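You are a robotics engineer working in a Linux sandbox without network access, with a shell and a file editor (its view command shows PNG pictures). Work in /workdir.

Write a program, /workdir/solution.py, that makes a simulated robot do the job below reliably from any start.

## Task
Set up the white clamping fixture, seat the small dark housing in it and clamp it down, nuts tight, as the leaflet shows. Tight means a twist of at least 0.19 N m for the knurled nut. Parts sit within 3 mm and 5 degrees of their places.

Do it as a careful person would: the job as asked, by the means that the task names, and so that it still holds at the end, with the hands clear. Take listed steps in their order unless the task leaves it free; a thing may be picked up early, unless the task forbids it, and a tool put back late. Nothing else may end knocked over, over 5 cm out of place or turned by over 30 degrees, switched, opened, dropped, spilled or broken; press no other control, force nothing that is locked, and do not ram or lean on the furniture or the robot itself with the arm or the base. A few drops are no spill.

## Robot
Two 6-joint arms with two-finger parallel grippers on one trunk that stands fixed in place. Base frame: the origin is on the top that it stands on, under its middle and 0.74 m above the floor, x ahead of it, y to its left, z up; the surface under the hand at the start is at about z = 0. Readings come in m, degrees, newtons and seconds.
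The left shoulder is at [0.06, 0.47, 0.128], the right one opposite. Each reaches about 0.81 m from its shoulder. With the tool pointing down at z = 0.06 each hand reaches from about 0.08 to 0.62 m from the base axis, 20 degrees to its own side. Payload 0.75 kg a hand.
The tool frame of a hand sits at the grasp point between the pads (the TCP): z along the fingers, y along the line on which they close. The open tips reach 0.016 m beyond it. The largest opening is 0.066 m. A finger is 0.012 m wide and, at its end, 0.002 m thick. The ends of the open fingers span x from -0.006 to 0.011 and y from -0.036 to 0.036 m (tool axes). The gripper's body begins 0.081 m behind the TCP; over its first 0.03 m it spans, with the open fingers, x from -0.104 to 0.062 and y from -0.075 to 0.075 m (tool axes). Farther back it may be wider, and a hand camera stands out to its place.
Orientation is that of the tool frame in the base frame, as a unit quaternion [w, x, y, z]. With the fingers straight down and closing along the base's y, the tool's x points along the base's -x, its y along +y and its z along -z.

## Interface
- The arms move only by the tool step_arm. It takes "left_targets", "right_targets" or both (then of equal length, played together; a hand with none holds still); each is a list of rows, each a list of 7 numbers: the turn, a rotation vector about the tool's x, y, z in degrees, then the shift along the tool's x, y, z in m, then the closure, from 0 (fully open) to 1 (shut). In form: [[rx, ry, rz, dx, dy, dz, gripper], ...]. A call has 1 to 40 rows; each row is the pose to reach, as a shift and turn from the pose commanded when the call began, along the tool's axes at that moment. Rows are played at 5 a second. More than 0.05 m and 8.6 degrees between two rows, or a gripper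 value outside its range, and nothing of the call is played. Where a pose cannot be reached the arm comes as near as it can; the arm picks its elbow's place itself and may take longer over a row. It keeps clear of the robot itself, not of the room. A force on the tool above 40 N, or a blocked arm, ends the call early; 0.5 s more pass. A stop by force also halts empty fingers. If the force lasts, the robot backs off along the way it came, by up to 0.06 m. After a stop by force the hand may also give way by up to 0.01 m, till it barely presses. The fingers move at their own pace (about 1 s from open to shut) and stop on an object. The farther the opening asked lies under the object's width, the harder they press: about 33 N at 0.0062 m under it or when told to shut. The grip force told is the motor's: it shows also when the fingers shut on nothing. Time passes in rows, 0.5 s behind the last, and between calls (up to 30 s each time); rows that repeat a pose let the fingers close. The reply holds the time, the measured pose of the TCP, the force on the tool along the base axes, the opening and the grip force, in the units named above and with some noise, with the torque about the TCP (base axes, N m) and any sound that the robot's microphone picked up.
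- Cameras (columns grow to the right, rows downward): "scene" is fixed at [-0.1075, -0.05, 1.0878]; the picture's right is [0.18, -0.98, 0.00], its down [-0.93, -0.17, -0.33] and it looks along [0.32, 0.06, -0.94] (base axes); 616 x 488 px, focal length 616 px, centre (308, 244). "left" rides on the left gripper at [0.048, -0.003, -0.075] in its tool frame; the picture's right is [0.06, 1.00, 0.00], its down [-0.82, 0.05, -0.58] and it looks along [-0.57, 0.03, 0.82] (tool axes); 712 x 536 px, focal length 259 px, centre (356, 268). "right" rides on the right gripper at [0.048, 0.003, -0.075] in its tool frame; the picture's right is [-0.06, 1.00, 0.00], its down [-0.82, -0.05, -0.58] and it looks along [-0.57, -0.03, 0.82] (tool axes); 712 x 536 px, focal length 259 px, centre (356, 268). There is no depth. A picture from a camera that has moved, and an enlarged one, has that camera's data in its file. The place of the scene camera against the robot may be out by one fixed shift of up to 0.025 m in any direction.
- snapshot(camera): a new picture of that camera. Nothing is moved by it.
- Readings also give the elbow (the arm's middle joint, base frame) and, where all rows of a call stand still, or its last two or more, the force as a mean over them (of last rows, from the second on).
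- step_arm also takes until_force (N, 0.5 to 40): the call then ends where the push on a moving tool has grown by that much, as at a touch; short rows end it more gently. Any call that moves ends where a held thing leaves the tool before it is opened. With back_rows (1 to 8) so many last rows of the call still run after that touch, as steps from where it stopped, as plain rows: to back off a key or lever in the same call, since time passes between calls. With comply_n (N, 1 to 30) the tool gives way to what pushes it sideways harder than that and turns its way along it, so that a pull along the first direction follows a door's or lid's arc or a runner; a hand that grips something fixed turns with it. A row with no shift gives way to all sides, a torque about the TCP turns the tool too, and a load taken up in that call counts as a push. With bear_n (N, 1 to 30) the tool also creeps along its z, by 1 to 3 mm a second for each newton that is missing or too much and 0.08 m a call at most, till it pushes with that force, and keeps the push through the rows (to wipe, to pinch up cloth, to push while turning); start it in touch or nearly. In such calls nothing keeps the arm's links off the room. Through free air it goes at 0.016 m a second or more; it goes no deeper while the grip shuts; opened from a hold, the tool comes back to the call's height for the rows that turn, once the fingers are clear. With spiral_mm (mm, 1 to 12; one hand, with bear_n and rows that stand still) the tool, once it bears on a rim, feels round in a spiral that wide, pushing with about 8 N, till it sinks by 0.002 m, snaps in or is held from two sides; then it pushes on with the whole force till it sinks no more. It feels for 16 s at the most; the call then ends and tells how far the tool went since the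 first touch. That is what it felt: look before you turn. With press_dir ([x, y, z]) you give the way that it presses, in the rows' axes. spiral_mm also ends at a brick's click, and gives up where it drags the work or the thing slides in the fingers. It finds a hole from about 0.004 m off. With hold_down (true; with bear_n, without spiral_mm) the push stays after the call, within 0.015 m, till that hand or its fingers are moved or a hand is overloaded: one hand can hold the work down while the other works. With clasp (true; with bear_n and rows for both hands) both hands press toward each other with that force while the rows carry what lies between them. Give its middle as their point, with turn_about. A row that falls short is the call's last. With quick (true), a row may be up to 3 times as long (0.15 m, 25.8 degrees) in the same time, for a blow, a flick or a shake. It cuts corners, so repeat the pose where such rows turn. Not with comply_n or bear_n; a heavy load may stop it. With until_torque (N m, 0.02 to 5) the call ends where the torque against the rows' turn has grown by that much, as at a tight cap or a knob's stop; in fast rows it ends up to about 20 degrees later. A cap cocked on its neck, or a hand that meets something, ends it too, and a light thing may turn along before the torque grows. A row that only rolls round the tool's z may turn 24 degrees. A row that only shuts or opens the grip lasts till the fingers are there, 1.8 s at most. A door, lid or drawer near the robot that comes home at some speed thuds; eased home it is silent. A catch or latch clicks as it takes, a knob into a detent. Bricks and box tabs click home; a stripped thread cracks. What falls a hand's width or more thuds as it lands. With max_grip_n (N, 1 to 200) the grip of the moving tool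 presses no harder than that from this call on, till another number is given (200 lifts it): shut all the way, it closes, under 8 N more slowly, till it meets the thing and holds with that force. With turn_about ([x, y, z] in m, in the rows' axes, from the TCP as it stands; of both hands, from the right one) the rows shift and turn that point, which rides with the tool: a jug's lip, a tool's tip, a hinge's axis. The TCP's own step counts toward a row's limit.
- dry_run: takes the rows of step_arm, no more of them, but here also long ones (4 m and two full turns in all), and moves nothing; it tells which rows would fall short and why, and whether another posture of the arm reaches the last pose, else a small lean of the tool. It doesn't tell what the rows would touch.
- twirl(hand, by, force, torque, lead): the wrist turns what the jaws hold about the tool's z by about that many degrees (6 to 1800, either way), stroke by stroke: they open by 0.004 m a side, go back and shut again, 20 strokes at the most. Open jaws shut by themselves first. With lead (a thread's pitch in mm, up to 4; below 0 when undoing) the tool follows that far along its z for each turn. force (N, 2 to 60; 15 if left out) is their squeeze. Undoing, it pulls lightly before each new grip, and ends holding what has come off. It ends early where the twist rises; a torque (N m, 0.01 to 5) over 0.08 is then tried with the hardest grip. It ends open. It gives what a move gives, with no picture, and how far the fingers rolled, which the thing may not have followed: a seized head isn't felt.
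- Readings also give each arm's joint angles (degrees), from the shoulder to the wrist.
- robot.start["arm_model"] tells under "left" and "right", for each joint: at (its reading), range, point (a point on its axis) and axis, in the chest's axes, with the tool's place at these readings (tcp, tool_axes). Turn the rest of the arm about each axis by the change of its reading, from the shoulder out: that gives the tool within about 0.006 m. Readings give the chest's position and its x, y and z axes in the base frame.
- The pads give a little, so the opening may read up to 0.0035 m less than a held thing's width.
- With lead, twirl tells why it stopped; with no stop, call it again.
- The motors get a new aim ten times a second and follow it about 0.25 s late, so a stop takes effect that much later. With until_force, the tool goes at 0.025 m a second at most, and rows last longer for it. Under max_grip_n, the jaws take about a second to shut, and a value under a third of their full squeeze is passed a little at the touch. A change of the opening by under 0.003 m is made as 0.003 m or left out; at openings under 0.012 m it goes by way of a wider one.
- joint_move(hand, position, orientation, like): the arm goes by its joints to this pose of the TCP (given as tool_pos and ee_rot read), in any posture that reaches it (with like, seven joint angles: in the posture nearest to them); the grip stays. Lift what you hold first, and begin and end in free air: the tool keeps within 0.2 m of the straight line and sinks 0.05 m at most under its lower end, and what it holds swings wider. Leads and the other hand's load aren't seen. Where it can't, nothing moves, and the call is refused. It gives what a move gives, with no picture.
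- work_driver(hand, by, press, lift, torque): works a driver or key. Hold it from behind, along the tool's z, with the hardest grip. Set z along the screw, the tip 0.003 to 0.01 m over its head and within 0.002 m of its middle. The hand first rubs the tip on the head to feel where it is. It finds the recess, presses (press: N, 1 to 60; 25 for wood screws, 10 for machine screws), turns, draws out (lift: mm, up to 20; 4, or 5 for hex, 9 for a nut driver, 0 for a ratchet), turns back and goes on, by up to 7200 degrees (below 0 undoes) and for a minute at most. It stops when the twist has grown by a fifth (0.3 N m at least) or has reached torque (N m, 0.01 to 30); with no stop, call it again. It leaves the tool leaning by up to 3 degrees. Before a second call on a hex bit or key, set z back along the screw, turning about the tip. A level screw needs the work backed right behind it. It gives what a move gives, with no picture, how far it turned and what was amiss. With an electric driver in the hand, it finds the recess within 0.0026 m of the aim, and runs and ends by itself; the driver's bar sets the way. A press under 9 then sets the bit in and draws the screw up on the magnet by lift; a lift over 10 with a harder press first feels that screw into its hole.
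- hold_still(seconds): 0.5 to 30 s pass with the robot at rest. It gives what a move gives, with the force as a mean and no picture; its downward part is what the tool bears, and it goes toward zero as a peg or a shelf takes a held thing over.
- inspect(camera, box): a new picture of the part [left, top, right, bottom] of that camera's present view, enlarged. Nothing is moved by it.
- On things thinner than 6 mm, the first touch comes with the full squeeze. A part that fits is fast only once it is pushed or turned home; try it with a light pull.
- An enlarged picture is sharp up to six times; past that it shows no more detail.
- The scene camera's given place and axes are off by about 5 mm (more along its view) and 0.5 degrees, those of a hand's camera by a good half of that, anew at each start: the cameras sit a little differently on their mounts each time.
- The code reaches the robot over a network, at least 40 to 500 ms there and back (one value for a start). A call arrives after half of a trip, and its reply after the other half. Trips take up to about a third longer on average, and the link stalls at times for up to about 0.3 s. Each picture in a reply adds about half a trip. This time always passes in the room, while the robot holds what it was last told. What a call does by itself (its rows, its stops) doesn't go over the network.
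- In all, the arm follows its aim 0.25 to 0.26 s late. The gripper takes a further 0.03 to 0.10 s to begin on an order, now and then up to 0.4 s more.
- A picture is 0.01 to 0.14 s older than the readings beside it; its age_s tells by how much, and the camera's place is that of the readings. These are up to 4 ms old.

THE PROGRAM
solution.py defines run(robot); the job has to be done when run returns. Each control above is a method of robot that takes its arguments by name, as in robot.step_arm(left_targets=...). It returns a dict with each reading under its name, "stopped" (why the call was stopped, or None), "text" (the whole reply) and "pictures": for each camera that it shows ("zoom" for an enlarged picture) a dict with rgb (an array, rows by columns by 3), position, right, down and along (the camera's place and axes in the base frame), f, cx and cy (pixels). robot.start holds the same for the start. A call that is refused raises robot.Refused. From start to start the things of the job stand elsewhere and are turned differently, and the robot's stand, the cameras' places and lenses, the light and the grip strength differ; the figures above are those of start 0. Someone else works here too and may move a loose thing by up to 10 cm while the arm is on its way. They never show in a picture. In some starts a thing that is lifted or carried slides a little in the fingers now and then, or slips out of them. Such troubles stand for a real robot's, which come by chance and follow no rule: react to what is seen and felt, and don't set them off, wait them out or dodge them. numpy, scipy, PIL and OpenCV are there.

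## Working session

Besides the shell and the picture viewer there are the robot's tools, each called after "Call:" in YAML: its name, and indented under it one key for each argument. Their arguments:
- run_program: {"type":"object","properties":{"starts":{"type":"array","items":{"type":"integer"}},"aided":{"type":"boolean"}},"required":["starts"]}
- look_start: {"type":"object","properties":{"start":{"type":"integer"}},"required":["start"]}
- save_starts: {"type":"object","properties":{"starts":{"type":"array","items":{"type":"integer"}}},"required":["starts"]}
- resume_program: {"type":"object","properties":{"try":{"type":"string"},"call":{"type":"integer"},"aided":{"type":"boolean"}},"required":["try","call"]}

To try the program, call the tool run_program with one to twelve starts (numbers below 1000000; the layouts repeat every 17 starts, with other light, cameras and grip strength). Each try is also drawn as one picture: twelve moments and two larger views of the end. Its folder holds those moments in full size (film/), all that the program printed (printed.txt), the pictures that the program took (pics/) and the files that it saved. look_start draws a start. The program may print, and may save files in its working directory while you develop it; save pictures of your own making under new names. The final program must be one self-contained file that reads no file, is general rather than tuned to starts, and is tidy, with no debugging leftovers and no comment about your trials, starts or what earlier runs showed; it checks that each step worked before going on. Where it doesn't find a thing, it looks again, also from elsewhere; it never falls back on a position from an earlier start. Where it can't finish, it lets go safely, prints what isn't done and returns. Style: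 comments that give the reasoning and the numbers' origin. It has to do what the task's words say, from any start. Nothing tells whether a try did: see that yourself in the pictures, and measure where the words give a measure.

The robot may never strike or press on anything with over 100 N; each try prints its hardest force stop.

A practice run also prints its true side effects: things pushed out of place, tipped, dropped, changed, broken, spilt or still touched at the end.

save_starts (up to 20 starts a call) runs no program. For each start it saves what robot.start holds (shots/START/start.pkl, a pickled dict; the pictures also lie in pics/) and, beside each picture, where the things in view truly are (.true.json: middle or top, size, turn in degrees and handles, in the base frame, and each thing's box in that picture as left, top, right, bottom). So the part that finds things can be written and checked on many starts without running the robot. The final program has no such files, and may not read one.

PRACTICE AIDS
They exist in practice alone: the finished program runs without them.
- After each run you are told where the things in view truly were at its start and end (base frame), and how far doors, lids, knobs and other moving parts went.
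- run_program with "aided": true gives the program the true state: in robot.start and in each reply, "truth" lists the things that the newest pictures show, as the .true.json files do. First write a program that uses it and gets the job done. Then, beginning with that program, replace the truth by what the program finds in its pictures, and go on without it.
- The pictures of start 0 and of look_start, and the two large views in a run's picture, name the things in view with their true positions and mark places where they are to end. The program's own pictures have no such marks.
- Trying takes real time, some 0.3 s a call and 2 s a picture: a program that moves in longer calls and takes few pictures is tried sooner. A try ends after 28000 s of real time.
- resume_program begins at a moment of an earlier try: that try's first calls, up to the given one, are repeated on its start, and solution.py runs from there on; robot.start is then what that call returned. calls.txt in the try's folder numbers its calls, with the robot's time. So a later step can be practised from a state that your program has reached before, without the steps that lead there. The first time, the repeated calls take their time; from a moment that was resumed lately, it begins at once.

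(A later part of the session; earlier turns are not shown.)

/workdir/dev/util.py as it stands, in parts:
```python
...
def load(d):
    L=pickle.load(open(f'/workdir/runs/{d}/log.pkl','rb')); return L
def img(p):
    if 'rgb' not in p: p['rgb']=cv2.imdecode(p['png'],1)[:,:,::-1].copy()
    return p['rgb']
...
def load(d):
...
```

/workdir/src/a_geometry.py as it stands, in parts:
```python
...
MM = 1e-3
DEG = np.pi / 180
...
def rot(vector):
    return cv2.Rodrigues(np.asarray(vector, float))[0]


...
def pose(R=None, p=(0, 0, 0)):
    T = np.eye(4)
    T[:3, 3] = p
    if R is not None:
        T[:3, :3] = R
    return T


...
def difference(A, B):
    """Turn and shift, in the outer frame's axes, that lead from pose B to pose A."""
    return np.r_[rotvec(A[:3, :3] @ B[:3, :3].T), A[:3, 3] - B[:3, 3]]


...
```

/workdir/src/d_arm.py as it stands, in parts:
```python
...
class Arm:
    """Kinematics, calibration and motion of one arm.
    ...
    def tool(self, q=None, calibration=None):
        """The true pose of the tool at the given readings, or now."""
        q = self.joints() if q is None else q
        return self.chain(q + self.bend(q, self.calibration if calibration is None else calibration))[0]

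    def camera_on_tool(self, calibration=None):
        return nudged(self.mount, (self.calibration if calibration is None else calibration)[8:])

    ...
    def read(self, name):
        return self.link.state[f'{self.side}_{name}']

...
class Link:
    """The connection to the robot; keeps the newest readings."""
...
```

```bash
cd /workdir; cat src/d_arm.py dev/harness.py dev/util.py dev/closeups.py
```

```text
# ---------------------------------------------------------------- one arm

class Arm:
    """Kinematics, calibration and motion of one arm.

    Joint vectors are in rad, in the order waist, shoulder, elbow, roll, pitch, spin, with the left
    arm's mirrored joints counted like the right one's. Link sizes are those of arm_model.
    """
    UPPER = np.array([0.05955, 0, 0.3])
    FOREARM = 0.3
    HAND = 0.1997
    LOW = np.array([-170, -100, 19, -100, 15, -165]) * DEG   # inside the ranges; the elbow is straight at 11
    HIGH = np.array([170, 68, 160, 100, 123, 165]) * DEG
    OPENING = 0.066
    # Calibration: joint offsets, sag of shoulder and elbow per N m, turn and shift of the camera on its mount.
    SPREAD = np.r_[[2 * DEG] * 6, 0.05 * DEG, 0.2 * DEG, [0.4 * DEG] * 3, [3 * MM] * 3]

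    def __init__(self, link, side):
        self.link, self.side = link, side
        self.outward = 1 if side == 'left' else -1
        self.sign = np.array([-1, 1, 1, -1, 1, -1]) if side == 'left' else np.ones(6)
        start = link.robot.start
        self.shoulder = np.round(np.array(start['arm_model'][side]['point'][1]) + start['chest position'], 3)
        self.aim = self.joints()
        self.closure = 0.0
        self.mount = inverse(self.chain(self.aim)[0]) @ camera_pose(start['pictures'][side])
        self.mount[:3, 3] = np.array([47.6, -2.9 * self.outward, -75.4]) * MM
        self.calibration = np.zeros(len(self.SPREAD))
        # How far each joint comes to rest behind its aim, going up and going down.
        band = np.array([0.3, 0.6, 0.5, 0.3, 0.25, 0.4]) * DEG
        self.lag = np.array([band, -band])

    # -- kinematics

    def chain(self, q):
        """Tool pose, a point on each joint's axis, and the axes."""
        waist = rot(q[0] * Z)
        upper = waist @ rot(q[1] * Y)
        fore = upper @ rot(q[2] * Y)
        rolled = fore @ rot(q[3] * Z)
        tool = rolled @ rot(q[4] * Y) @ rot(q[5] * Z)
        elbow = self.shoulder + upper @ self.UPPER
        wrist = elbow + self.FOREARM * fore[:, 2]
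        return (pose(tool, wrist + self.HAND * tool[:, 2]),
                np.array([self.shoulder, self.shoulder, elbow, wrist, wrist, wrist]),
                np.array([Z, waist[:, 1], waist[:, 1], fore[:, 2], rolled[:, 1], tool[:, 2]]))

    def jacobian(self, q):
        T, points, axes = self.chain(q)
        return np.vstack([axes.T, np.cross(axes, T[:3, 3] - points).T])

    def bend(self, q, calibration):
        """What the true joints differ from the readings: fixed offsets, and sag under the links' weight."""
        at_elbow = 3.5 * np.sin(q[1] + q[2])
        at_shoulder = at_elbow + 6.2 * np.sin(q[1] + 11.2 * DEG)
        return calibration[:6] + np.array([0, at_shoulder * calibration[6], at_elbow * calibration[7], 0, 0, 0])

    def tool(self, q=None, calibration=None):
        """The true pose of the tool at the given readings, or now."""
        q = self.joints() if q is None else q
        return self.chain(q + self.bend(q, self.calibration if calibration is None else calibration))[0]

    def camera_on_tool(self, calibration=None):
        return nudged(self.mount, (self.calibration if calibration is None else calibration)[8:])

    def solve(self, T, strict=True):
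        """The readings at which the tool truly has this pose (elbow up), or None if it can't."""
        wrist = T[:3, 3] - self.HAND * T[:3, 2] - self.shoulder
        upper, span = np.linalg.norm(self.UPPER), np.linalg.norm(wrist)
        crank = np.arctan2(self.UPPER[0], self.UPPER[2])
        fold = np.arccos(np.clip((span ** 2 - upper ** 2 - self.FOREARM ** 2) / (2 * upper * self.FOREARM), -1, 1))
        waist = np.arctan2(wrist[1], wrist[0])
        shoulder = (np.arctan2(np.hypot(*wrist[:2]), wrist[2]) - crank
                    - np.arctan2(self.FOREARM * np.sin(fold), upper + self.FOREARM * np.cos(fold)))
        rest = (rot(waist * Z) @ rot((shoulder + fold + crank) * Y)).T @ T[:3, :3]
        q = np.array([waist, shoulder, fold + crank, np.arctan2(rest[1, 2], rest[0, 2]),
                      np.arccos(np.clip(rest[2, 2], -1, 1)), np.arctan2(rest[2, 1], -rest[2, 0])])
        q -= self.bend(q, self.calibration)
        if strict and (np.any(q < self.LOW) or np.any(q > self.HIGH)):
            return None
        return q

    # -- readings

    def read(self, name):
        return self.link.state[f'{self.side}_{name}']

    def joints(self):
        """The joint readings (0.1 degree steps), refined by the finer reading of the tool's place."""
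        q = np.array(self.read('joint angles'))[[0, 1, 3, 4, 5, 6]] * self.sign * DEG
        told = pose(from_quaternion(self.read('ee_rot')), self.read('tool_pos'))
        weight = 1 / np.r_[[0.04 * DEG] * 3, [0.1 * MM] * 3]
        A = np.vstack([self.jacobian(q) * weight[:, None], np.eye(6) / (0.03 * DEG)])
        return q + np.linalg.lstsq(A, np.r_[difference(told, self.chain(q)[0]) * weight, np.zeros(6)], rcond=None)[0]

    @property
    def gap(self):
        return self.read('finger_gap')

    # -- motion

    def play(self, aims, closure=None, **options):
        """Plays joint aims, one a row. Returns why it stopped, or None."""
        closures = np.broadcast_to(self.closure if closure is None else closure, len(aims))
        for first in range(0, len(aims), 40):
            origin = inverse(self.chain(self.aim)[0])
            steps = [origin @ self.chain(q)[0] for q in aims[first:first + 40]]
            rows = [[*map(float, rotvec(T[:3, :3]) / DEG), *map(float, T[:3, 3]), float(c)]
                    for T, c in zip(steps, closures[first:])]
            reply = self.link.call('step_arm', **{f'{self.side}_targets': rows}, **options)
            self.aim, self.closure = aims[first + len(rows) - 1], rows[-1][6]
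            short = [text for key, text in reply.items() if key.startswith(f'{self.side} hand')]
            if reply['stopped'] or short:
                self.aim = self.joints()
                return reply['stopped'] or str(short[0])
        return None

    def pace(self, path, step, turn):
        """Resamples a joint path into rows of at most this length and turn, slowing toward both ends."""
        poses = [self.chain(q)[0] for q in path]
        moves = [difference(b, a) for a, b in zip(poses, poses[1:])]
        cost = [max(np.linalg.norm(m[3:]) / step, np.linalg.norm(m[:3]) / turn) + 1e-9 for m in moves]
        run = np.r_[0, np.cumsum(cost)]
        speeds = np.ones(1)
        while speeds.sum() < run[-1]:
            k = np.arange(len(speeds) + 1)
            speeds = np.minimum(1, np.minimum(0.5 * (k + 1), 0.15 * 2.0 ** np.minimum(k[::-1], 5)))
        at = np.cumsum(speeds) / speeds.sum() * run[-1]
        return np.array([np.interp(at, run, joint) for joint in np.array(path).T]).T

    def follow(self, path, step=0.04, turn=7 * DEG, closure=None, rest=0, **options):
        """Moves through these joint readings. Each aim leads by the joint's friction lag."""
        now = self.joints()
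        rows = self.pace([now, *path], step, turn)
        way, anchor, aims = np.zeros(6), now, []
        lead = self.aim - now
        for q in rows:
            moving = np.abs(q - anchor) > 0.04 * DEG
            way = np.where(moving, np.sign(q - anchor), way)
            anchor = np.where(moving, q, anchor)
            lead = np.where(way > 0, self.lag[0], np.where(way < 0, self.lag[1], lead))
            aims.append(np.clip(q + lead, self.LOW - 3 * DEG, self.HIGH + 2 * DEG))
        return self.play(aims + aims[-1:] * rest, closure, **options)

    def straight(self, T, start=None):
        """Joint readings along the straight line to a pose."""
        start = self.tool() if start is None else start
        move = difference(T, start)
        count = 1 + int(max(np.linalg.norm(move[3:]) / 0.01, np.linalg.norm(move[:3]) / (3 * DEG)))
        return [self.solve(nudged(start, move * k / count), strict=False) for k in range(1, count + 1)]

    def swing(self, q, start=None):
        """Joint readings along the straight line in joint space."""
        start = self.joints() if start is None else start
        return list(np.linspace(start, q, 2 + int(np.abs(q - start).max() / (2 * DEG)))[1:])


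def camera_pose(picture):
    left, _, right = np.linalg.svd(np.c_[picture['right'], picture['down'], picture['along']])
    return pose(left @ right, picture['position'])


class Link:
    """The connection to the robot; keeps the newest readings."""

    def __init__(self, robot):
        self.robot, self.state = robot, robot.start

    def call(self, name, **arguments):
        reply = getattr(self.robot, name)(**arguments)
        if 'left_tool_pos' in reply:
            self.state = reply
        return reply

    def picture(self, camera, box=None):
        if box is None:
            return self.call('snapshot', camera=camera)['pictures'][camera]
        return self.call('inspect', camera=camera, box=[int(round(v)) for v in box])['pictures']['zoom']


# ---- dev harness (not part of the final program)
import pickle, time, traceback
LOG=[]
def note(kind,**k): LOG.append(('note:'+kind,k,{'pictures':{}}))
def _strip(r):
    r=dict(r); P={}
    for c,p in r.get('pictures',{}).items():
        p=dict(p); p['png']=cv2.imencode('.png',np.asarray(p.pop('rgb'))[:,:,::-1],[cv2.IMWRITE_PNG_COMPRESSION,1])[1]; P[c]=p
    r['pictures']=P; return r
_f=open('log.pk','wb')
def _dump():
    while LOG: pickle.dump(LOG.pop(0),_f)
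    _f.flush()
_call=Link.call
NCALL=[0]
def _logged(self,name,**a):
    if NCALL[0]==0: LOG.append(('start',{},_strip(self.robot.start)))
    r=_call(self,name,**a); NCALL[0]+=1; s=_strip(r); s['n']=NCALL[0]; LOG.append((name,a,s)); _dump(); return r
Link.call=_logged
import pickle, cv2, numpy as np, glob
def load(d):
    L=pickle.load(open(f'/workdir/runs/{d}/log.pkl','rb')); return L
def img(p):
    if 'rgb' not in p: p['rgb']=cv2.imdecode(p['png'],1)[:,:,::-1].copy()
    return p['rgb']
def pics(L):
    out=[]; st=None
    for i,(n,k,r) in enumerate(L):
        if 'left_tool_pos' in r: st=r
        for c,p in r['pictures'].items():
            p['cam']=k.get('camera',c); p['i']=i; p['st']=st; p['zoom']=c=='zoom'; out.append(p)
    return out
def tile(ims,cols,out,scale=1,labels=None):
    h=max(i.shape[0] for i in ims); w=max(i.shape[1] for i in ims); T=[]
    for j,i in enumerate(ims):
        if i.ndim==2: i=np.dstack([i]*3)
        t=np.zeros((h,w,3),np.uint8); t[:i.shape[0],:i.shape[1]]=i[:,:,::-1]
        if scale!=1: t=cv2.resize(t,None,fx=scale,fy=scale,interpolation=cv2.INTER_AREA if scale<1 else cv2.INTER_CUBIC)
        if labels: cv2.putText(t,str(labels[j]),(4,14),0,0.45,(0,255,255),1)
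        T.append(t)
    while len(T)%cols: T.append(T[0]*0)
    cv2.imwrite(out,np.vstack([np.hstack(T[i:i+cols]) for i in range(0,len(T),cols)]))
def load(d):
    import os
    if os.path.exists(f'/workdir/runs/{d}/log.pkl'): return pickle.load(open(f'/workdir/runs/{d}/log.pkl','rb'))
    L=[]
    with open(f'/workdir/runs/{d}/log.pk','rb') as f:
        while True:
            try: L.append(pickle.load(f))
            except (EOFError,pickle.UnpicklingError): return L
import sys; sys.path.insert(0,'/workdir/dev')
from util import *
def closeups(run):
    L=load(run); out=[]; cam=None; th=None
    for i,(n,k,r) in enumerate(L):
        if n=='note:cam': cam=k
        if n=='note:thing': th=k['t']
        if n=='inspect':
            p=r['pictures']['zoom']; p.update(cam); p['thing']=th; p['i']=i; p['run']=run; out.append(p); th=None
    return out
if __name__=='__main__':
    C=closeups('006_start13')+closeups('006_start2')
    for n in set(p['thing']['name'] for p in C if p['thing']):
        ps=[p for p in C if p['thing'] and p['thing']['name']==n]; print(n,len(ps))
    g=lambda s,k:[p for p in C if p['thing'] and s in p['thing']['name']][:k]
    ps=g('cup',3)+g('pad',3)+g('nut',3)+g('washer',3)
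    tile([img(p) for p in ps],3,'tmp/a.png',0.7,[p['i'] for p in ps])
    ps=g('housing',6)+g('saddle',2)+g('bar',2)+g('piece',2)
    tile([img(p) for p in ps],3,'tmp/b.png',0.8,[p['i'] for p in ps])
```

```bash
cd /workdir; cat dev/exp1.py; cat dev/bundle.py; cat tmp/tile.py
```

```text
def fixture_shape():
    S=Shape
    so=[(np.vstack([rounded_box(70,175,8,z,(0,-49)) for z in (0,15.5)]),S.UNSEEN)]
    for sx in (-1,1):
        for y in (-212,114): so.append((lathe([(3.5,16),(3.5,18.6)],(58*sx,y),16),S.DARK))
    for sy in (-1,1):
        so.append((box((-40,40),(sy*78-8.7,sy*78+8.7),(16,85)),S.ANY))
        for sx in (-1,1): so.append((lathe([(3.8,85),(3.8,158.8),(3,159.6)],(29*sx,78*sy),16),S.ANY))
    return Shape(so,[(rounded_box(70.2,175.2,8,16,(0,-49)),Z,S.BRIGHT),(ring(9.9,16,(-8.5,-8.2)),Z,S.DARK)])
FING=np.array([[0,200],[255,185],[285,190],[285,235],[200,536],[0,536]]),np.array([[712,225],[445,195],[418,200],[418,240],[490,536],[712,536]])
def run(robot):
    link=Link(robot); A={s:Arm(link,s) for s in ('left','right')}
    truth=robot.start['truth']; T={t['name']:t for t in truth}
    F=np.array(T['nose pad']['centre'])+[-0.07,-0.257,-0.024]; fix=fixture_shape(); TF=pose(None,F)
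    def go(a,T,**k):
        q=a.solve(T)
        if q is None: print('unreach',T[:3,3].round(3)); return False
        e=a.follow(a.swing(q),**k)
        if e: print('stop',e)
        return True
    def line(a,T,**k):
        if a.solve(T) is None: print('unreach',T[:3,3].round(3)); return False
        e=a.follow(a.straight(T),**k)
        if e: print('stop',e)
        return True
    park=lambda a: go(a,pose(pointing_down(0),[0.3,0.5*a.outward,0.3]))
    for a in A.values(): park(a)
    def zoomat(a,p,size):
        v=View(dict(rgb=np.zeros((536,712,3),np.uint8),f=259.1,cx=356,cy=268),a.tool()@a.camera_on_tool())
        (u,),(z,)=v.project(p); w=np.clip(size/z*259.1,712/6,712)/2; h=w*536/712; u=np.clip(u,[w,h],[712-w,536-h])
        note('cam',T=v.T,tool=a.tool(),q=a.joints(),side=a.side,p=p)
        return link.picture(a.side,[u[0]-w,u[1]-h,u[0]+w,u[1]+h])
    for a in A.values():
        obs=[]
        for dx,dy,z,yaw,lean in [(-.06,.05,.27,0,-10),(-.14,.2,.25,-40,0),(-.03,.12,.21,-90,-5),(-.15,.0,.21,10,5),(-.25,.12,.13,-20,20),(-.02,.05,.24,45,-15),(-.15,.3,.12,-60,15),(-.03,.08,.2,0,0)]:
            c=F+[0,-0.03,0]; s=a.outward
            for k in range(10):
                Tt=pose(pointing_down(yaw*s*DEG,lean*DEG),c+[dx-0.006*k,(dy+0.015*k)*s,z])
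                if a.solve(Tt) is not None: break
            line(a,pose(a.tool()[:3,:3],np.r_[a.tool()[:2,3],max(a.tool()[2,3],0.2)])); go(a,raised(Tt,max(0,0.2-z))); line(a,Tt,rest=2)
            v=View(link.picture(a.side),a.tool()@a.camera_on_tool())
            for f in FING: cv2.fillPoly(v.blind,[f],1)
            sp=[.05]*3+[.02]*3
            if obs: fits=[fit_shape(fix,[v],TF,sp,(16,12,8,5,3,2))]
            else: fits=[fit_shape(fix,[v],shifted(TF,[i,j,0]),sp,(24,16,12,8,5,3,2)) for i in (-.015,0,.015) for j in (-.015,0,.015)]
            f=max(fits,key=lambda f:f.support); print(a.side,round(f.support,2),f.points,(difference(f.T,TF)/np.r_[[DEG]*3,[MM]*3]).round(1))
            if f.support<0.4: continue
            obs.append((a.joints(),inverse(v.T)@f.T))
            def res(x):
                return np.concatenate([difference(a.tool(q,x)@a.camera_on_tool(x)@C,TF)/np.r_[[.15*DEG]*3,[.5*MM]*3] for q,C in obs]+[x/Arm.SPREAD])
            s=least_squares(res,a.calibration,x_scale=Arm.SPREAD,loss='soft_l1'); a.calibration=s.x
        print(a.side,(a.calibration/np.r_[[DEG]*11,[MM]*3]).round(2),s.cost); note('cal',side=a.side,x=a.calibration,obs=obs,F=F)
        # close-ups of studs
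        for sx in (-1,1):
            p=F+[0.029*sx,0.078*a.outward,0.16]
            for yaw in (0,-60):
                if line(a,pose(pointing_down(yaw*a.outward*DEG,8*DEG),p+[0,0,0.035]),rest=1):
                    zoomat(a,p,1); zoomat(a,p-[0,0,0.01],0.06)
        # friction ramps
        for P in ([0.3,0.12*a.outward,0.21],[0.25,0.35*a.outward,0.08]):
            line(a,raised(a.tool(),0.01)); go(a,pose(pointing_down(0),P[:2]+[0.22])); line(a,pose(pointing_down(0),P))
            q0=a.aim.copy()
            for k in list(range(1,8))+list(range(6,-8,-1))+list(range(-6,8)):
                a.play([q0+k*0.2*DEG*np.array([1,1,-1,1,1,1])]); note('ramp',side=a.side,aim=a.aim,q=a.joints())
        # fingers
        line(a,pose(pointing_down(0),[0.25,0.35*a.outward,0.1]))
        for c in (1,0.6,0):
            a.play([a.aim]*3,c); zoomat(a,a.tool()[:3,3],1); zoomat(a,apply(a.tool(),[0,0,0.01]),0.05 if c else 0.09)
        line(a,raised(a.tool(),0.12))
        seen=set()
        for t in truth:
            p=np.array(t['centre']); n=t['name']
            if (p[1]>0)!=(a.side=='left') or n in seen: continue
            seen.add(n); big='housing' in n
            out=np.arctan2(p[1]-a.shoulder[1],p[0]-a.shoulder[0])
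            views=[(0,-12),(-60,5),(60,5),(120,-10),(-120,-10),(0,20)]
            for dy,lean in views:
                R=pointing_down(out+dy*DEG,lean*DEG); h=0.14 if big or (p[0]>0.27 and abs(p[1]-F[1])<0.22) else 0.06
                Tt=pose(R,p-R[:,2]*h)
                if a.solve(Tt) is None or Tt[0,3]>0.43 or np.hypot(*Tt[:2,3])<0.14: continue
                Th=a.tool()
                if np.linalg.norm(Th[:2,3]-Tt[:2,3])>0.1:
                    line(a,raised(Th,max(0,0.2-Th[2,3]))); go(a,raised(Tt,max(0,0.2-Tt[2,3])))
                go(a,Tt,rest=1); note('thing',t=t); zoomat(a,p,max(t['size'])*1.5+0.01)
        line(a,raised(a.tool(),max(0,0.22-a.tool()[2,3]))); park(a)
    _dump()
import sys; sys.path.insert(0,'/workdir/dev')
from fixfit import *
def bundle(make,G,C,free,ranges,prior=None,step=4,verbose=True):
    for rng in ranges:
        sh=make(G); dV=[]
        for k in free:
            g=dict(G); g[k]+=1e-5; dV.append((make(g).V-sh.V)/1e-5)
        dV=np.stack(dV,2); D=[]; piv=np.array([0,0,.05])
        for c in C:
            S=samples(sh,c,step)
            if S is None or len(S['p'])<30: continue
            off,g=search(c,S['p'],S['n'],rng); Jc,gr=jac(c,S['P'],S['n'],piv)
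            dP=dV[S['I']]*(1-S['T'])[:,None,None]+dV[S['J']]*S['T'][:,None,None]
            D.append([c,off,np.clip(g/25,0,1)**2,Jc,np.einsum('ni,nik->nk',gr,dP),np.zeros(6),S])
        xg=np.zeros(len(free))
        for it in range(8):
            sg=max(rng*0.7**it,rng/4,0.5); A=np.eye(len(free))*1e5; b=np.zeros(len(free)); K=[]
            for d in D:
                c,off,w0,Jc,Jg,x,S=d; r=off-Jc@x-Jg@xg; w=w0/(1+(r/sg)**2)**2; S['w']=w; S['r']=r
                pr=np.diag([3e4]*3+[3e4]*3) if c.p['cam']=='scene' else np.diag([30]*3+[300]*3)
                H=np.linalg.inv(Jc.T@(Jc*w[:,None])+pr); B=Jc.T@(Jg*w[:,None]); e=Jc.T@(w*off)
                A+=Jg.T@(Jg*w[:,None])-B.T@H@B; b+=Jg.T@(w*off)-B.T@H@e; K.append((H,B,e))
            xg=np.linalg.solve(A,b)
            for d,(H,B,e) in zip(D,K): d[5]=H@(e-B@xg)
        for d in D: move(d[0],d[5],piv); d[0].S=d[6]
        for k,v in zip(free,xg): G[k]+=v
        if verbose: print(rng,np.mean([d[6]['w'].mean() for d in D]).round(3),flush=True)
    print({k:round(float(G[k])*1000,2) for k in free})
    return G
if __name__=='__main__':
    G=dict(G0); G['sz']=.15; C=[]
    for run in ('005_start13','005_start11','005_start7'):
        cs=cams(run)
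        for h in ('left','right'):
            hs=[c for c in cs if c.p['cam']==h][:17]
            # common offset from the best view
            best=[]
            for c in hs[:5]:
                S=fitcam(fixture(G),c,(30,24,16,12,8,5,3,2)); best.append((S['w'].mean(),c.R@c.R0.T,c.t-c.t0))
            _,dR,dt=max(best,key=lambda b:b[0]); print(run,h,_,dt,Rot.from_matrix(dR).as_rotvec(degrees=True))
            for c in hs:
                c.R=dR@c.R0; c.t=c.t0+dt; S=fitcam(fixture(G),c,(12,8,5,3,2))
                if S is not None and S['w'].mean()>0.25: C.append(c)
    print(len(C))
    free=[k for k in G if k not in ('zt','y0','inset','sc')]
    G=bundle(fixture,G,C,free,(8,8,6,6,5,4,3,3,2,2))
    pickle.dump(G,open('/workdir/tmp/G.pkl','wb'))
    pickle.dump([(c.p['cam'],c.p['i'],c.F,c.R,c.t) for c in C],open('/workdir/tmp/C.pkl','wb'))
    tile([draw(c,c.S) for c in C[::len(C)//9][:9]],3,'/workdir/tmp/a.png',0.88)
import sys, cv2, numpy as np
# tile.py out cols scale files...
out,cols,scale=sys.argv[1],int(sys.argv[2]),float(sys.argv[3])
ims=[cv2.imread(f) for f in sys.argv[4:]]
h=max(i.shape[0] for i in ims); w=max(i.shape[1] for i in ims)
T=[]
for f,i in zip(sys.argv[4:],ims):
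    t=np.zeros((h,w,3),np.uint8); t[:i.shape[0],:i.shape[1]]=i
    t=cv2.resize(t,None,fx=scale,fy=scale,interpolation=cv2.INTER_AREA if scale<1 else cv2.INTER_CUBIC)
    cv2.putText(t,f.split('/')[-1][:-4],(4,14),0,0.45,(0,255,255),1)
    T.append(t)
while len(T)%cols: T.append(T[0]*0)
cv2.imwrite(out,np.vstack([np.hstack(T[i:i+cols]) for i in range(0,len(T),cols)]))
```

View /workdir/start0/pics/000_scene.png

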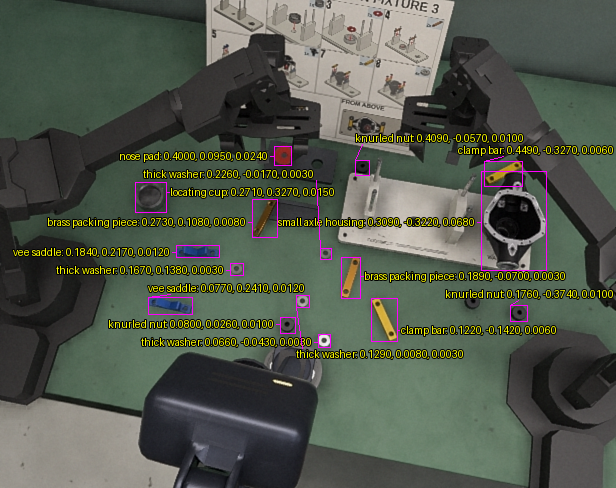

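```bash
cd /workdir; python dev/closeups.py; cat shots/0/pics/*scene*.true.json | head -c 2500; ls shots/0/pics
```

```text
small axle housing 12
thick washer 6
vee saddle 5
knurled nut 18
clamp bar 17
locating cup 12
brass packing piece 11
{"time_s": 0.0, "things": [{"name": "locating cup", "centre": [0.271, 0.327, 0.015], "size": [0.054, 0.054, 0.029], "yaw": 95.0, "tilt": 0, "foot_top_z": [0.0, 0.029], "box": [135, 182, 166, 212]}, {"name": "nose pad", "centre": [0.4, 0.095, 0.024], "size": [0.039, 0.039, 0.003], "yaw": -90.0, "tilt": 0, "foot_top_z": [0.022, 0.025], "box": [274, 146, 291, 165]}, {"name": "small axle housing", "centre": [0.309, -0.322, 0.068], "size": [0.168, 0.102, 0.12], "yaw": 0.0, "tilt": 0, "foot_top_z": [0.008, 0.128], "box": [481, 171, 546, 270]}, {"name": "brass packing piece", "centre": [0.189, -0.07, 0.003], "size": [0.014, 0.078, 0.006], "yaw": -98.0, "tilt": 0, "foot_top_z": [0.0, 0.006], "box": [341, 257, 360, 298]}, {"name": "vee saddle", "centre": [0.077, 0.241, 0.012], "size": [0.014, 0.078, 0.024], "yaw": 179.0, "tilt": 0, "foot_top_z": [0.0, 0.024], "box": [148, 297, 192, 314]}, {"name": "clamp bar", "centre": [0.449, -0.327, 0.006], "size": [0.014, 0.078, 0.012], "yaw": 39.0, "tilt": 0, "foot_top_z": [0.0, 0.012], "box": [484, 161, 522, 186]}, {"name": "brass packing piece", "centre": [0.273, 0.108, 0.008], "size": [0.014, 0.078, 0.006], "yaw": -107.0, "tilt": 19, "foot_top_z": [0.0, 0.017], "box": [252, 199, 277, 237]}, {"name": "vee saddle", "centre": [0.184, 0.217, 0.012], "size": [0.014, 0.078, 0.024], "yaw": 9.0, "tilt": 0, "foot_top_z": [0.0, 0.024], "box": [176, 245, 219, 257]}, {"name": "clamp bar", "centre": [0.122, -0.142, 0.006], "size": [0.014, 0.078, 0.012], "yaw": -57.0, "tilt": 0, "foot_top_z": [0.0, 0.012], "box": [371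, 298, 397, 341]}, {"name": "thick washer", "centre": [0.066, -0.043, 0.003], "size": [0.022, 0.022, 0.005], "yaw": -148.0, "tilt": 0, "foot_top_z": [0.0, 0.005], "box": [318, 334, 330, 347]}, {"name": "thick washer", "centre": [0.167, 0.138, 0.003], "size": [0.022, 0.022, 0.005], "yaw": -97.0, "tilt": 0, "foot_top_z": [0.0, 0.005], "box": [230, 263, 243, 275]}, {"name": "thick washer", "centre": [0.226, -0.017, 0.003], "size": [0.022, 0.022, 0.005], "yaw": -70.0, "tilt": 0, "foot_top_z": [0.0, 0.005], "box": [320, 248, 331, 259]}, {"name": "thick washer", "centre": [0.129, 0.008, 0.003], "size": [0.022, 0.022, 0.005], "yaw": -179.0, "tilt": 0, "foot_top_z": [0.0, 0.005], "box": [296, 295, 309, 307]}, {"name": "knurled nut", "centre": [0.409, -0.057, 0.01], "size": [0.026, 0.026, 0.019], "yaw": 175.0, "tilt": 0, "foot_top_z": [0.0, 0.019], "box": [355, 160, 369, 175]}, {"name": "knurled nut", "centre": [0.08, 0.026, 0.01], "000_left.json
000_left.png
000_left.true.json
000_right.json
000_right.png
000_right.true.json
000_scene.json
000_scene.png
000_scene.true.json
```

View /workdir/runs/003_start7/pics/005_zoom.png

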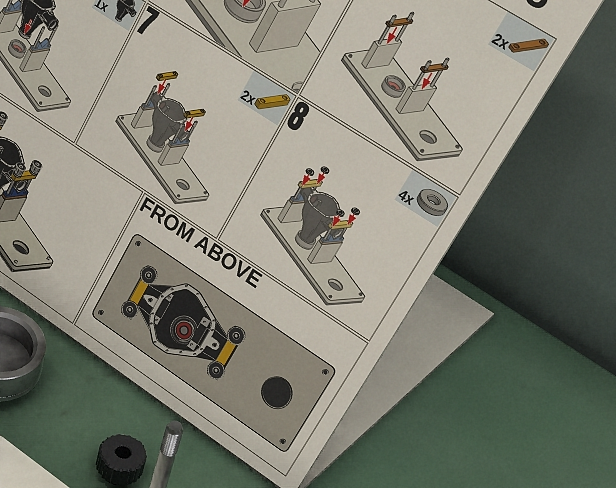

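View /workdir/tmp/a.png

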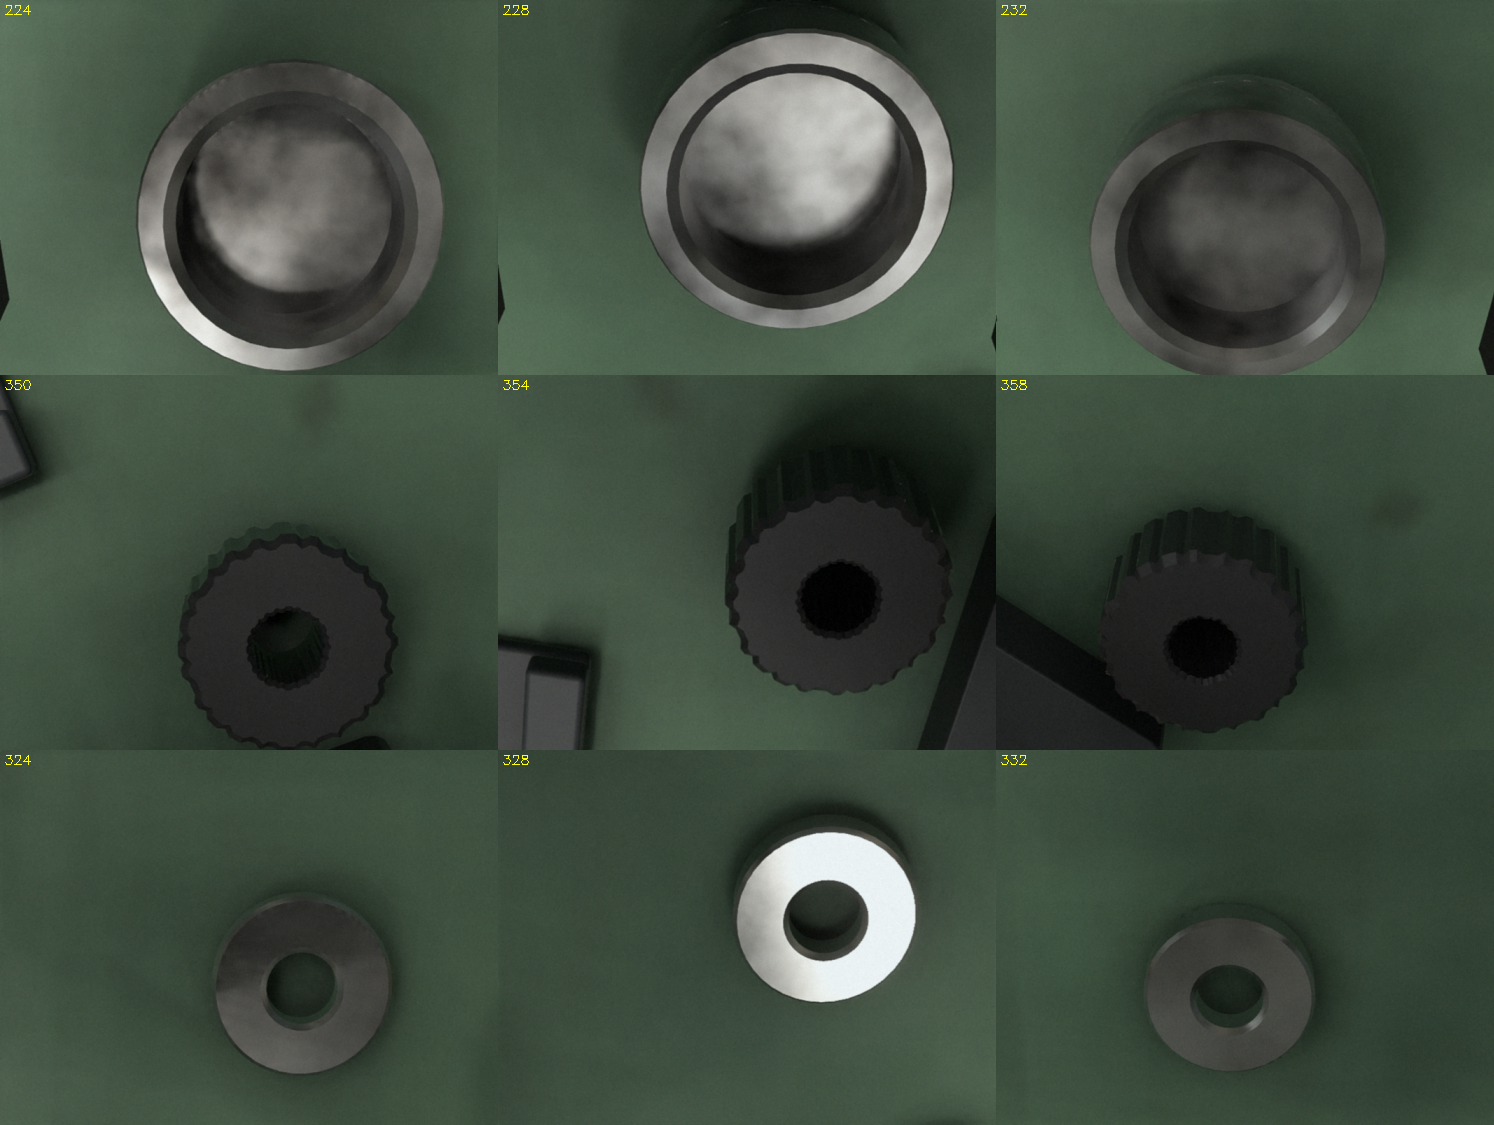

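View /workdir/tmp/b.png

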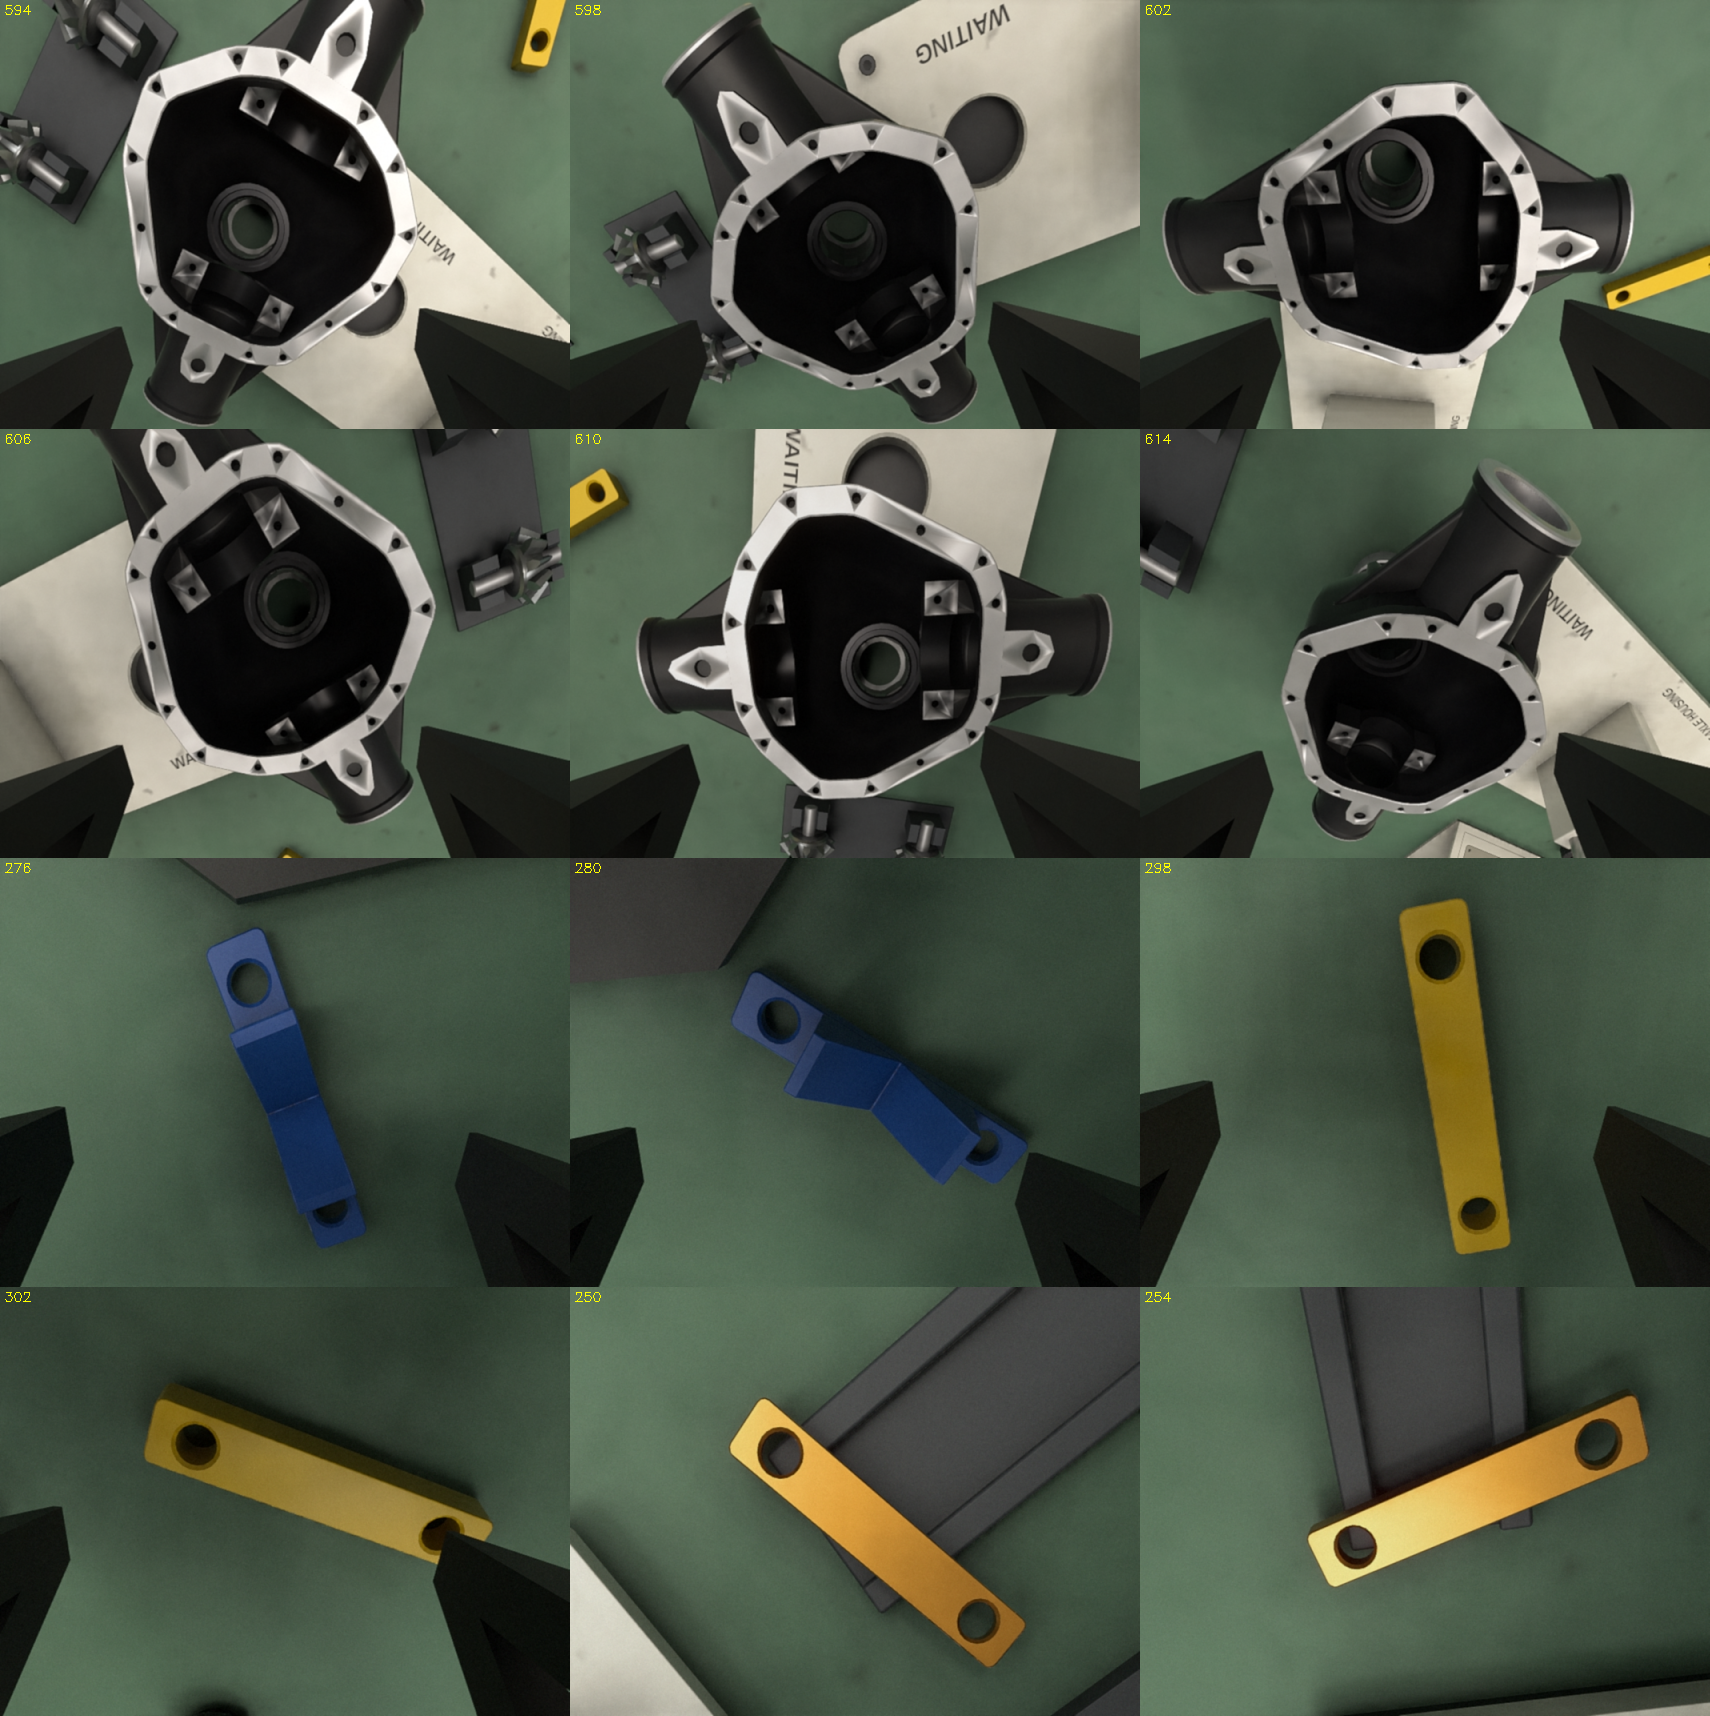

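```bash
cd /workdir; cat > dev/lib.py <<'EOF'
import sys; sys.path.insert(0,'/workdir/dev')
from util import *
import types
for f in ('a_geometry','b_fit','d_arm'): exec(open(f'/workdir/src/{f}.py').read())
np.set_printoptions(suppress=True,linewidth=170,precision=3)
def arms(L):
    st=L[0][2]
    for p in st['pictures'].values(): img(p)
    link=Link(types.SimpleNamespace(start=st))
    return link,{s:Arm(link,s) for s in ('left','right')}
EOF
cat > dev/cal1.py <<'EOF'
from lib import *
for run in ('006_start13','006_start2'):
    L=load(run); link,A=arms(L)
    cal=[k for n,k,r in L if n=='note:cal']; F=cal[0]['F']
    for free_scale in (0,1):
        def res(x,raw=False):
            TF=pose(rot(x[31]*Z),F+x[28:31]); out=[]
            for j,c in enumerate(cal):
                a=A[c['side']]; k=x[14*j:14*j+14]
                for q,C in c['obs']:
                    C=pose(C[:3,:3],C[:3,3]*(1+x[32]))
                    out.append(difference(a.tool(q,k)@a.camera_on_tool(k)@C,TF)/np.r_[[.15*DEG]*3,[.5*MM]*3])
            if raw: return np.array(out)*np.r_[[.15]*3,[.5]*3]
            return np.concatenate(out+[x[:14]/Arm.SPREAD,x[14:28]/Arm.SPREAD,x[28:32]/.03,[x[32]/(.03 if free_scale else 1e-6)]])
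        s=least_squares(res,np.zeros(33),x_scale=np.r_[Arm.SPREAD,Arm.SPREAD,[.01]*5],loss='soft_l1')
        sd=np.sqrt(np.diag(np.linalg.inv(s.jac.T@s.jac)))
        print(run,s.cost,'F',s.x[28:31]/MM,sd[28:31]/MM,'yaw',s.x[31]/DEG,'scale',s.x[32],sd[32])
        for j in range(2): print('  ',(s.x[14*j:14*j+14]/np.r_[[DEG]*11,[MM]*3]).round(2))
    print(res(s.x,True).round(2))
    print((sd[:14]/np.r_[[DEG]*11,[MM]*3]).round(2))
EOF
python dev/cal1.py; cat runs/006_start13/printed.txt | head -30
```

```text
006_start13 17.932878798406012 F [-7.489  0.728  5.48 ] [1.04  0.757 1.742] yaw -0.19689153884446856 scale 4.430823709805502e-10 1.0000000777882043e-06
   [-0.52 -0.2  -0.07  0.95 -1.21 -1.78 -0.02  0.02  0.16  0.22 -0.07 -1.5   1.42  4.24]
   [-0.74 -0.23 -0.4   1.54 -0.49 -1.44 -0.01  0.22 -0.05 -0.09 -0.08  1.03  3.86 -0.25]
006_start13 17.24651171629107 F [-7.325  0.79   5.834] [1.031 0.757 1.76 ] yaw -0.1979934748696025 scale 0.003069753947068524 0.0026006766572521226
   [-0.5  -0.22  0.03  0.96 -1.26 -1.75 -0.02  0.    0.16  0.22 -0.07 -0.99  1.46  2.8 ]
   [-0.77 -0.28 -0.25  1.54 -0.53 -1.46 -0.    0.2  -0.05 -0.09 -0.08  1.55  3.81 -1.59]
[[-0.    0.04 -0.02  0.08 -0.09  0.07]
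 [ 0.08  0.03  0.01 -0.29  0.1   0.1 ]
 [ 0.   -0.08  0.03  0.31 -0.24  0.08]
 [ 0.05  0.02  0.12  0.08  0.28 -0.05]
 [ 0.05 -0.02  0.1   0.37  0.05 -0.23]
 [-0.06 -0.05 -0.06 -0.28 -0.25 -0.18]
 [-0.02  0.09 -0.1  -0.53  0.22  0.23]
 [-0.02 -0.09 -0.01  0.14 -0.2   0.04]
 [-0.24  0.63 -0.05 -0.15 -0.51  0.36]
 [ 0.16  0.01  0.03  0.22 -0.07 -0.15]
 [ 0.21 -0.02  0.03  0.33  0.15 -0.13]
 [-0.01  0.02 -0.05  0.08  0.06  0.1 ]
 [ 0.06  0.07 -0.11  0.05  0.38  0.46]
 [ 0.05  0.09  0.02  0.28  0.   -0.28]
 [ 0.07  0.03  0.01 -0.41  0.2   0.02]
 [ 0.03 -0.03  0.04 -0.67 -0.15 -0.39]]
[0.13 0.29 0.58 0.07 0.2  0.44 0.02 0.13 0.08 0.08 0.4  0.69 0.66 1.72]
006_start2 23.831626000468177 F [-14.589  -0.225   4.727] [1.1   0.919 2.118] yaw -0.3264741034932571 scale 3.8929593831486254e-10 1.0000000653534966e-06
   [ 0.82 -0.27  0.08 -2.23  1.21 -0.75  0.01  0.02  0.07  0.07  0.01  0.96 -5.5   2.87]
   [-0.63 -0.43  0.06  1.12  0.99  1.06 -0.    0.17  0.   -0.27  0.04 -3.11  0.02  4.18]
006_start2 23.070957847493144 F [-13.778  -0.151   5.525] [1.278 0.938 2.113] yaw -0.3550567546412827 scale 0.003887544824827281 0.0031480328618896797
   [ 0.91 -0.37  0.2  -2.22  1.21 -0.64  0.01  0.01  0.08  0.07  0.01  1.38 -5.5   1.33]
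   [-0.73 -0.35 -0.06  1.11  1.08  1.   -0.01  0.15  0.01 -0.26  0.03 -2.6  -0.01  2.74]
[[ 0.03 -0.04  0.02  0.48 -0.17  0.27]
 [-0.17  0.03  0.01  0.08 -0.15 -0.17]
 [-0.14  0.04  0.    0.03 -0.01 -0.13]
 [ 0.08  0.22  0.05  0.19  0.13  0.37]
 [ 0.2   0.15  0.03  0.03  0.28  0.42]
 [-0.05 -0.07 -0.01 -1.2  -0.15 -0.14]
 [-0.01  0.12 -0.   -0.22 -0.15 -0.66]
 [-0.08  0.48  0.05 -0.03 -0.21  0.49]
 [ 0.16 -0.13  0.02  0.15  0.27  0.32]
 [ 0.24  0.12 -0.03  0.3   0.34 -0.05]
 [ 0.03  0.03 -0.04  0.5   0.23  0.13]
 [-0.16  0.21 -0.23 -0.14 -0.47  0.06]
 [ 0.03  0.01  0.06  0.05  0.31 -0.34]
 [-0.06  0.1  -0.03 -0.83 -0.1  -0.62]
 [ 0.01 -0.11 -0.   -0.25 -0.13 -0.13]]
[0.15 0.42 0.65 0.1  0.21 0.48 0.02 0.18 0.09 0.12 0.39 0.78 0.7  1.98]
left 0.92 283 [  0.7   1.4  -2.1 -15.5   4.5   6.2]
left 0.93 294 [-0.  -0.1 -0.1 -2.8  0.5  3.5]
left 0.94 431 [-0.6 -0.2 -0.1  1.5 -3.7 -0.1]
left 0.91 285 [ 0.1 -0.   0.1 -1.   0.1 -0.3]
stop row 2 (row 2: the arm would meet the robot's body; short by 0.005 m and 1.0 degrees)
stop row 1 (row 1: the arm would meet the robot's body; short by 0.017 m and 4.0 degrees)
left 0.86 277 [ 0.1 -0.1 -0.  -0.4 -0.6 -0.1]
left 0.89 420 [-0.3 -0.2  0.1  0.1  1.  -0.4]
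left 0.87 374 [ 0.3  0.1  0.  -1.5  1.9  0.8]
left 0.9 465 [-0.1 -0.2  0.   0.9  0.9 -0.1]
left [ 0.13  1.04 -0.88  0.95 -1.48 -1.36 -0.1   0.07  0.01  0.28 -0.06 -2.44
  1.1   7.39] 17.69737891327914
stop row 27 (row 27: the arm would meet the robot's body; short by 0.0 m and 4.0 degrees)
stop row 7 (row 7: the arm would meet the robot's body; short by 0.001 m and 3.0 degrees)
stop row 12 (row 12: the arm would meet the robot's body; short by 0.001 m and 4.0 degrees)
stop row 1 (row 1: the arm would meet the robot's body; short by 0.003 m and 4.0 degrees)
stop row 9 (row 9: the arm would meet the robot's body; short by 0.0 m and 5.0 degrees)
right 0.94 245 [ -1.8  -0.2  -1.5  -2.2 -12.1   2.2]
right 0.81 238 [ 0.3 -0.7  0.5  2.1  3.   4.1]
right 0.82 487 [-0.1 -0.2  0.1  2.2 -0.6 -1.7]
right 0.9 260 [ 0.1 -0.5 -0.   0.1  1.2  1.4]
stop row 2 (row 2: the arm would meet the robot's body; short by 0.02 m and 4.0 degrees)
stop row 1 (row 1: the arm would meet the robot's body; short by 0.017 m and 4.0 degrees)
right 0.88 222 [ 0.   0.  -0.  -0.2  0.7  0.6]
right 0.89 433 [ 0.3 -0.1 -0.2  0.1 -1.3 -0.7]
right 0.76 325 [-0.2 -0.2 -0.1 -2.5 -0.7  0.4]
right 0.92 442 [ 0.  -0.1  0.  -0.2 -2.3 -0.8]
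right [-1.51  0.9  -0.72  1.52 -0.85 -2.35 -0.07  0.19  0.01 -0.08 -0.09  0.7
  2.28  1.76] 23.813806336139983
```

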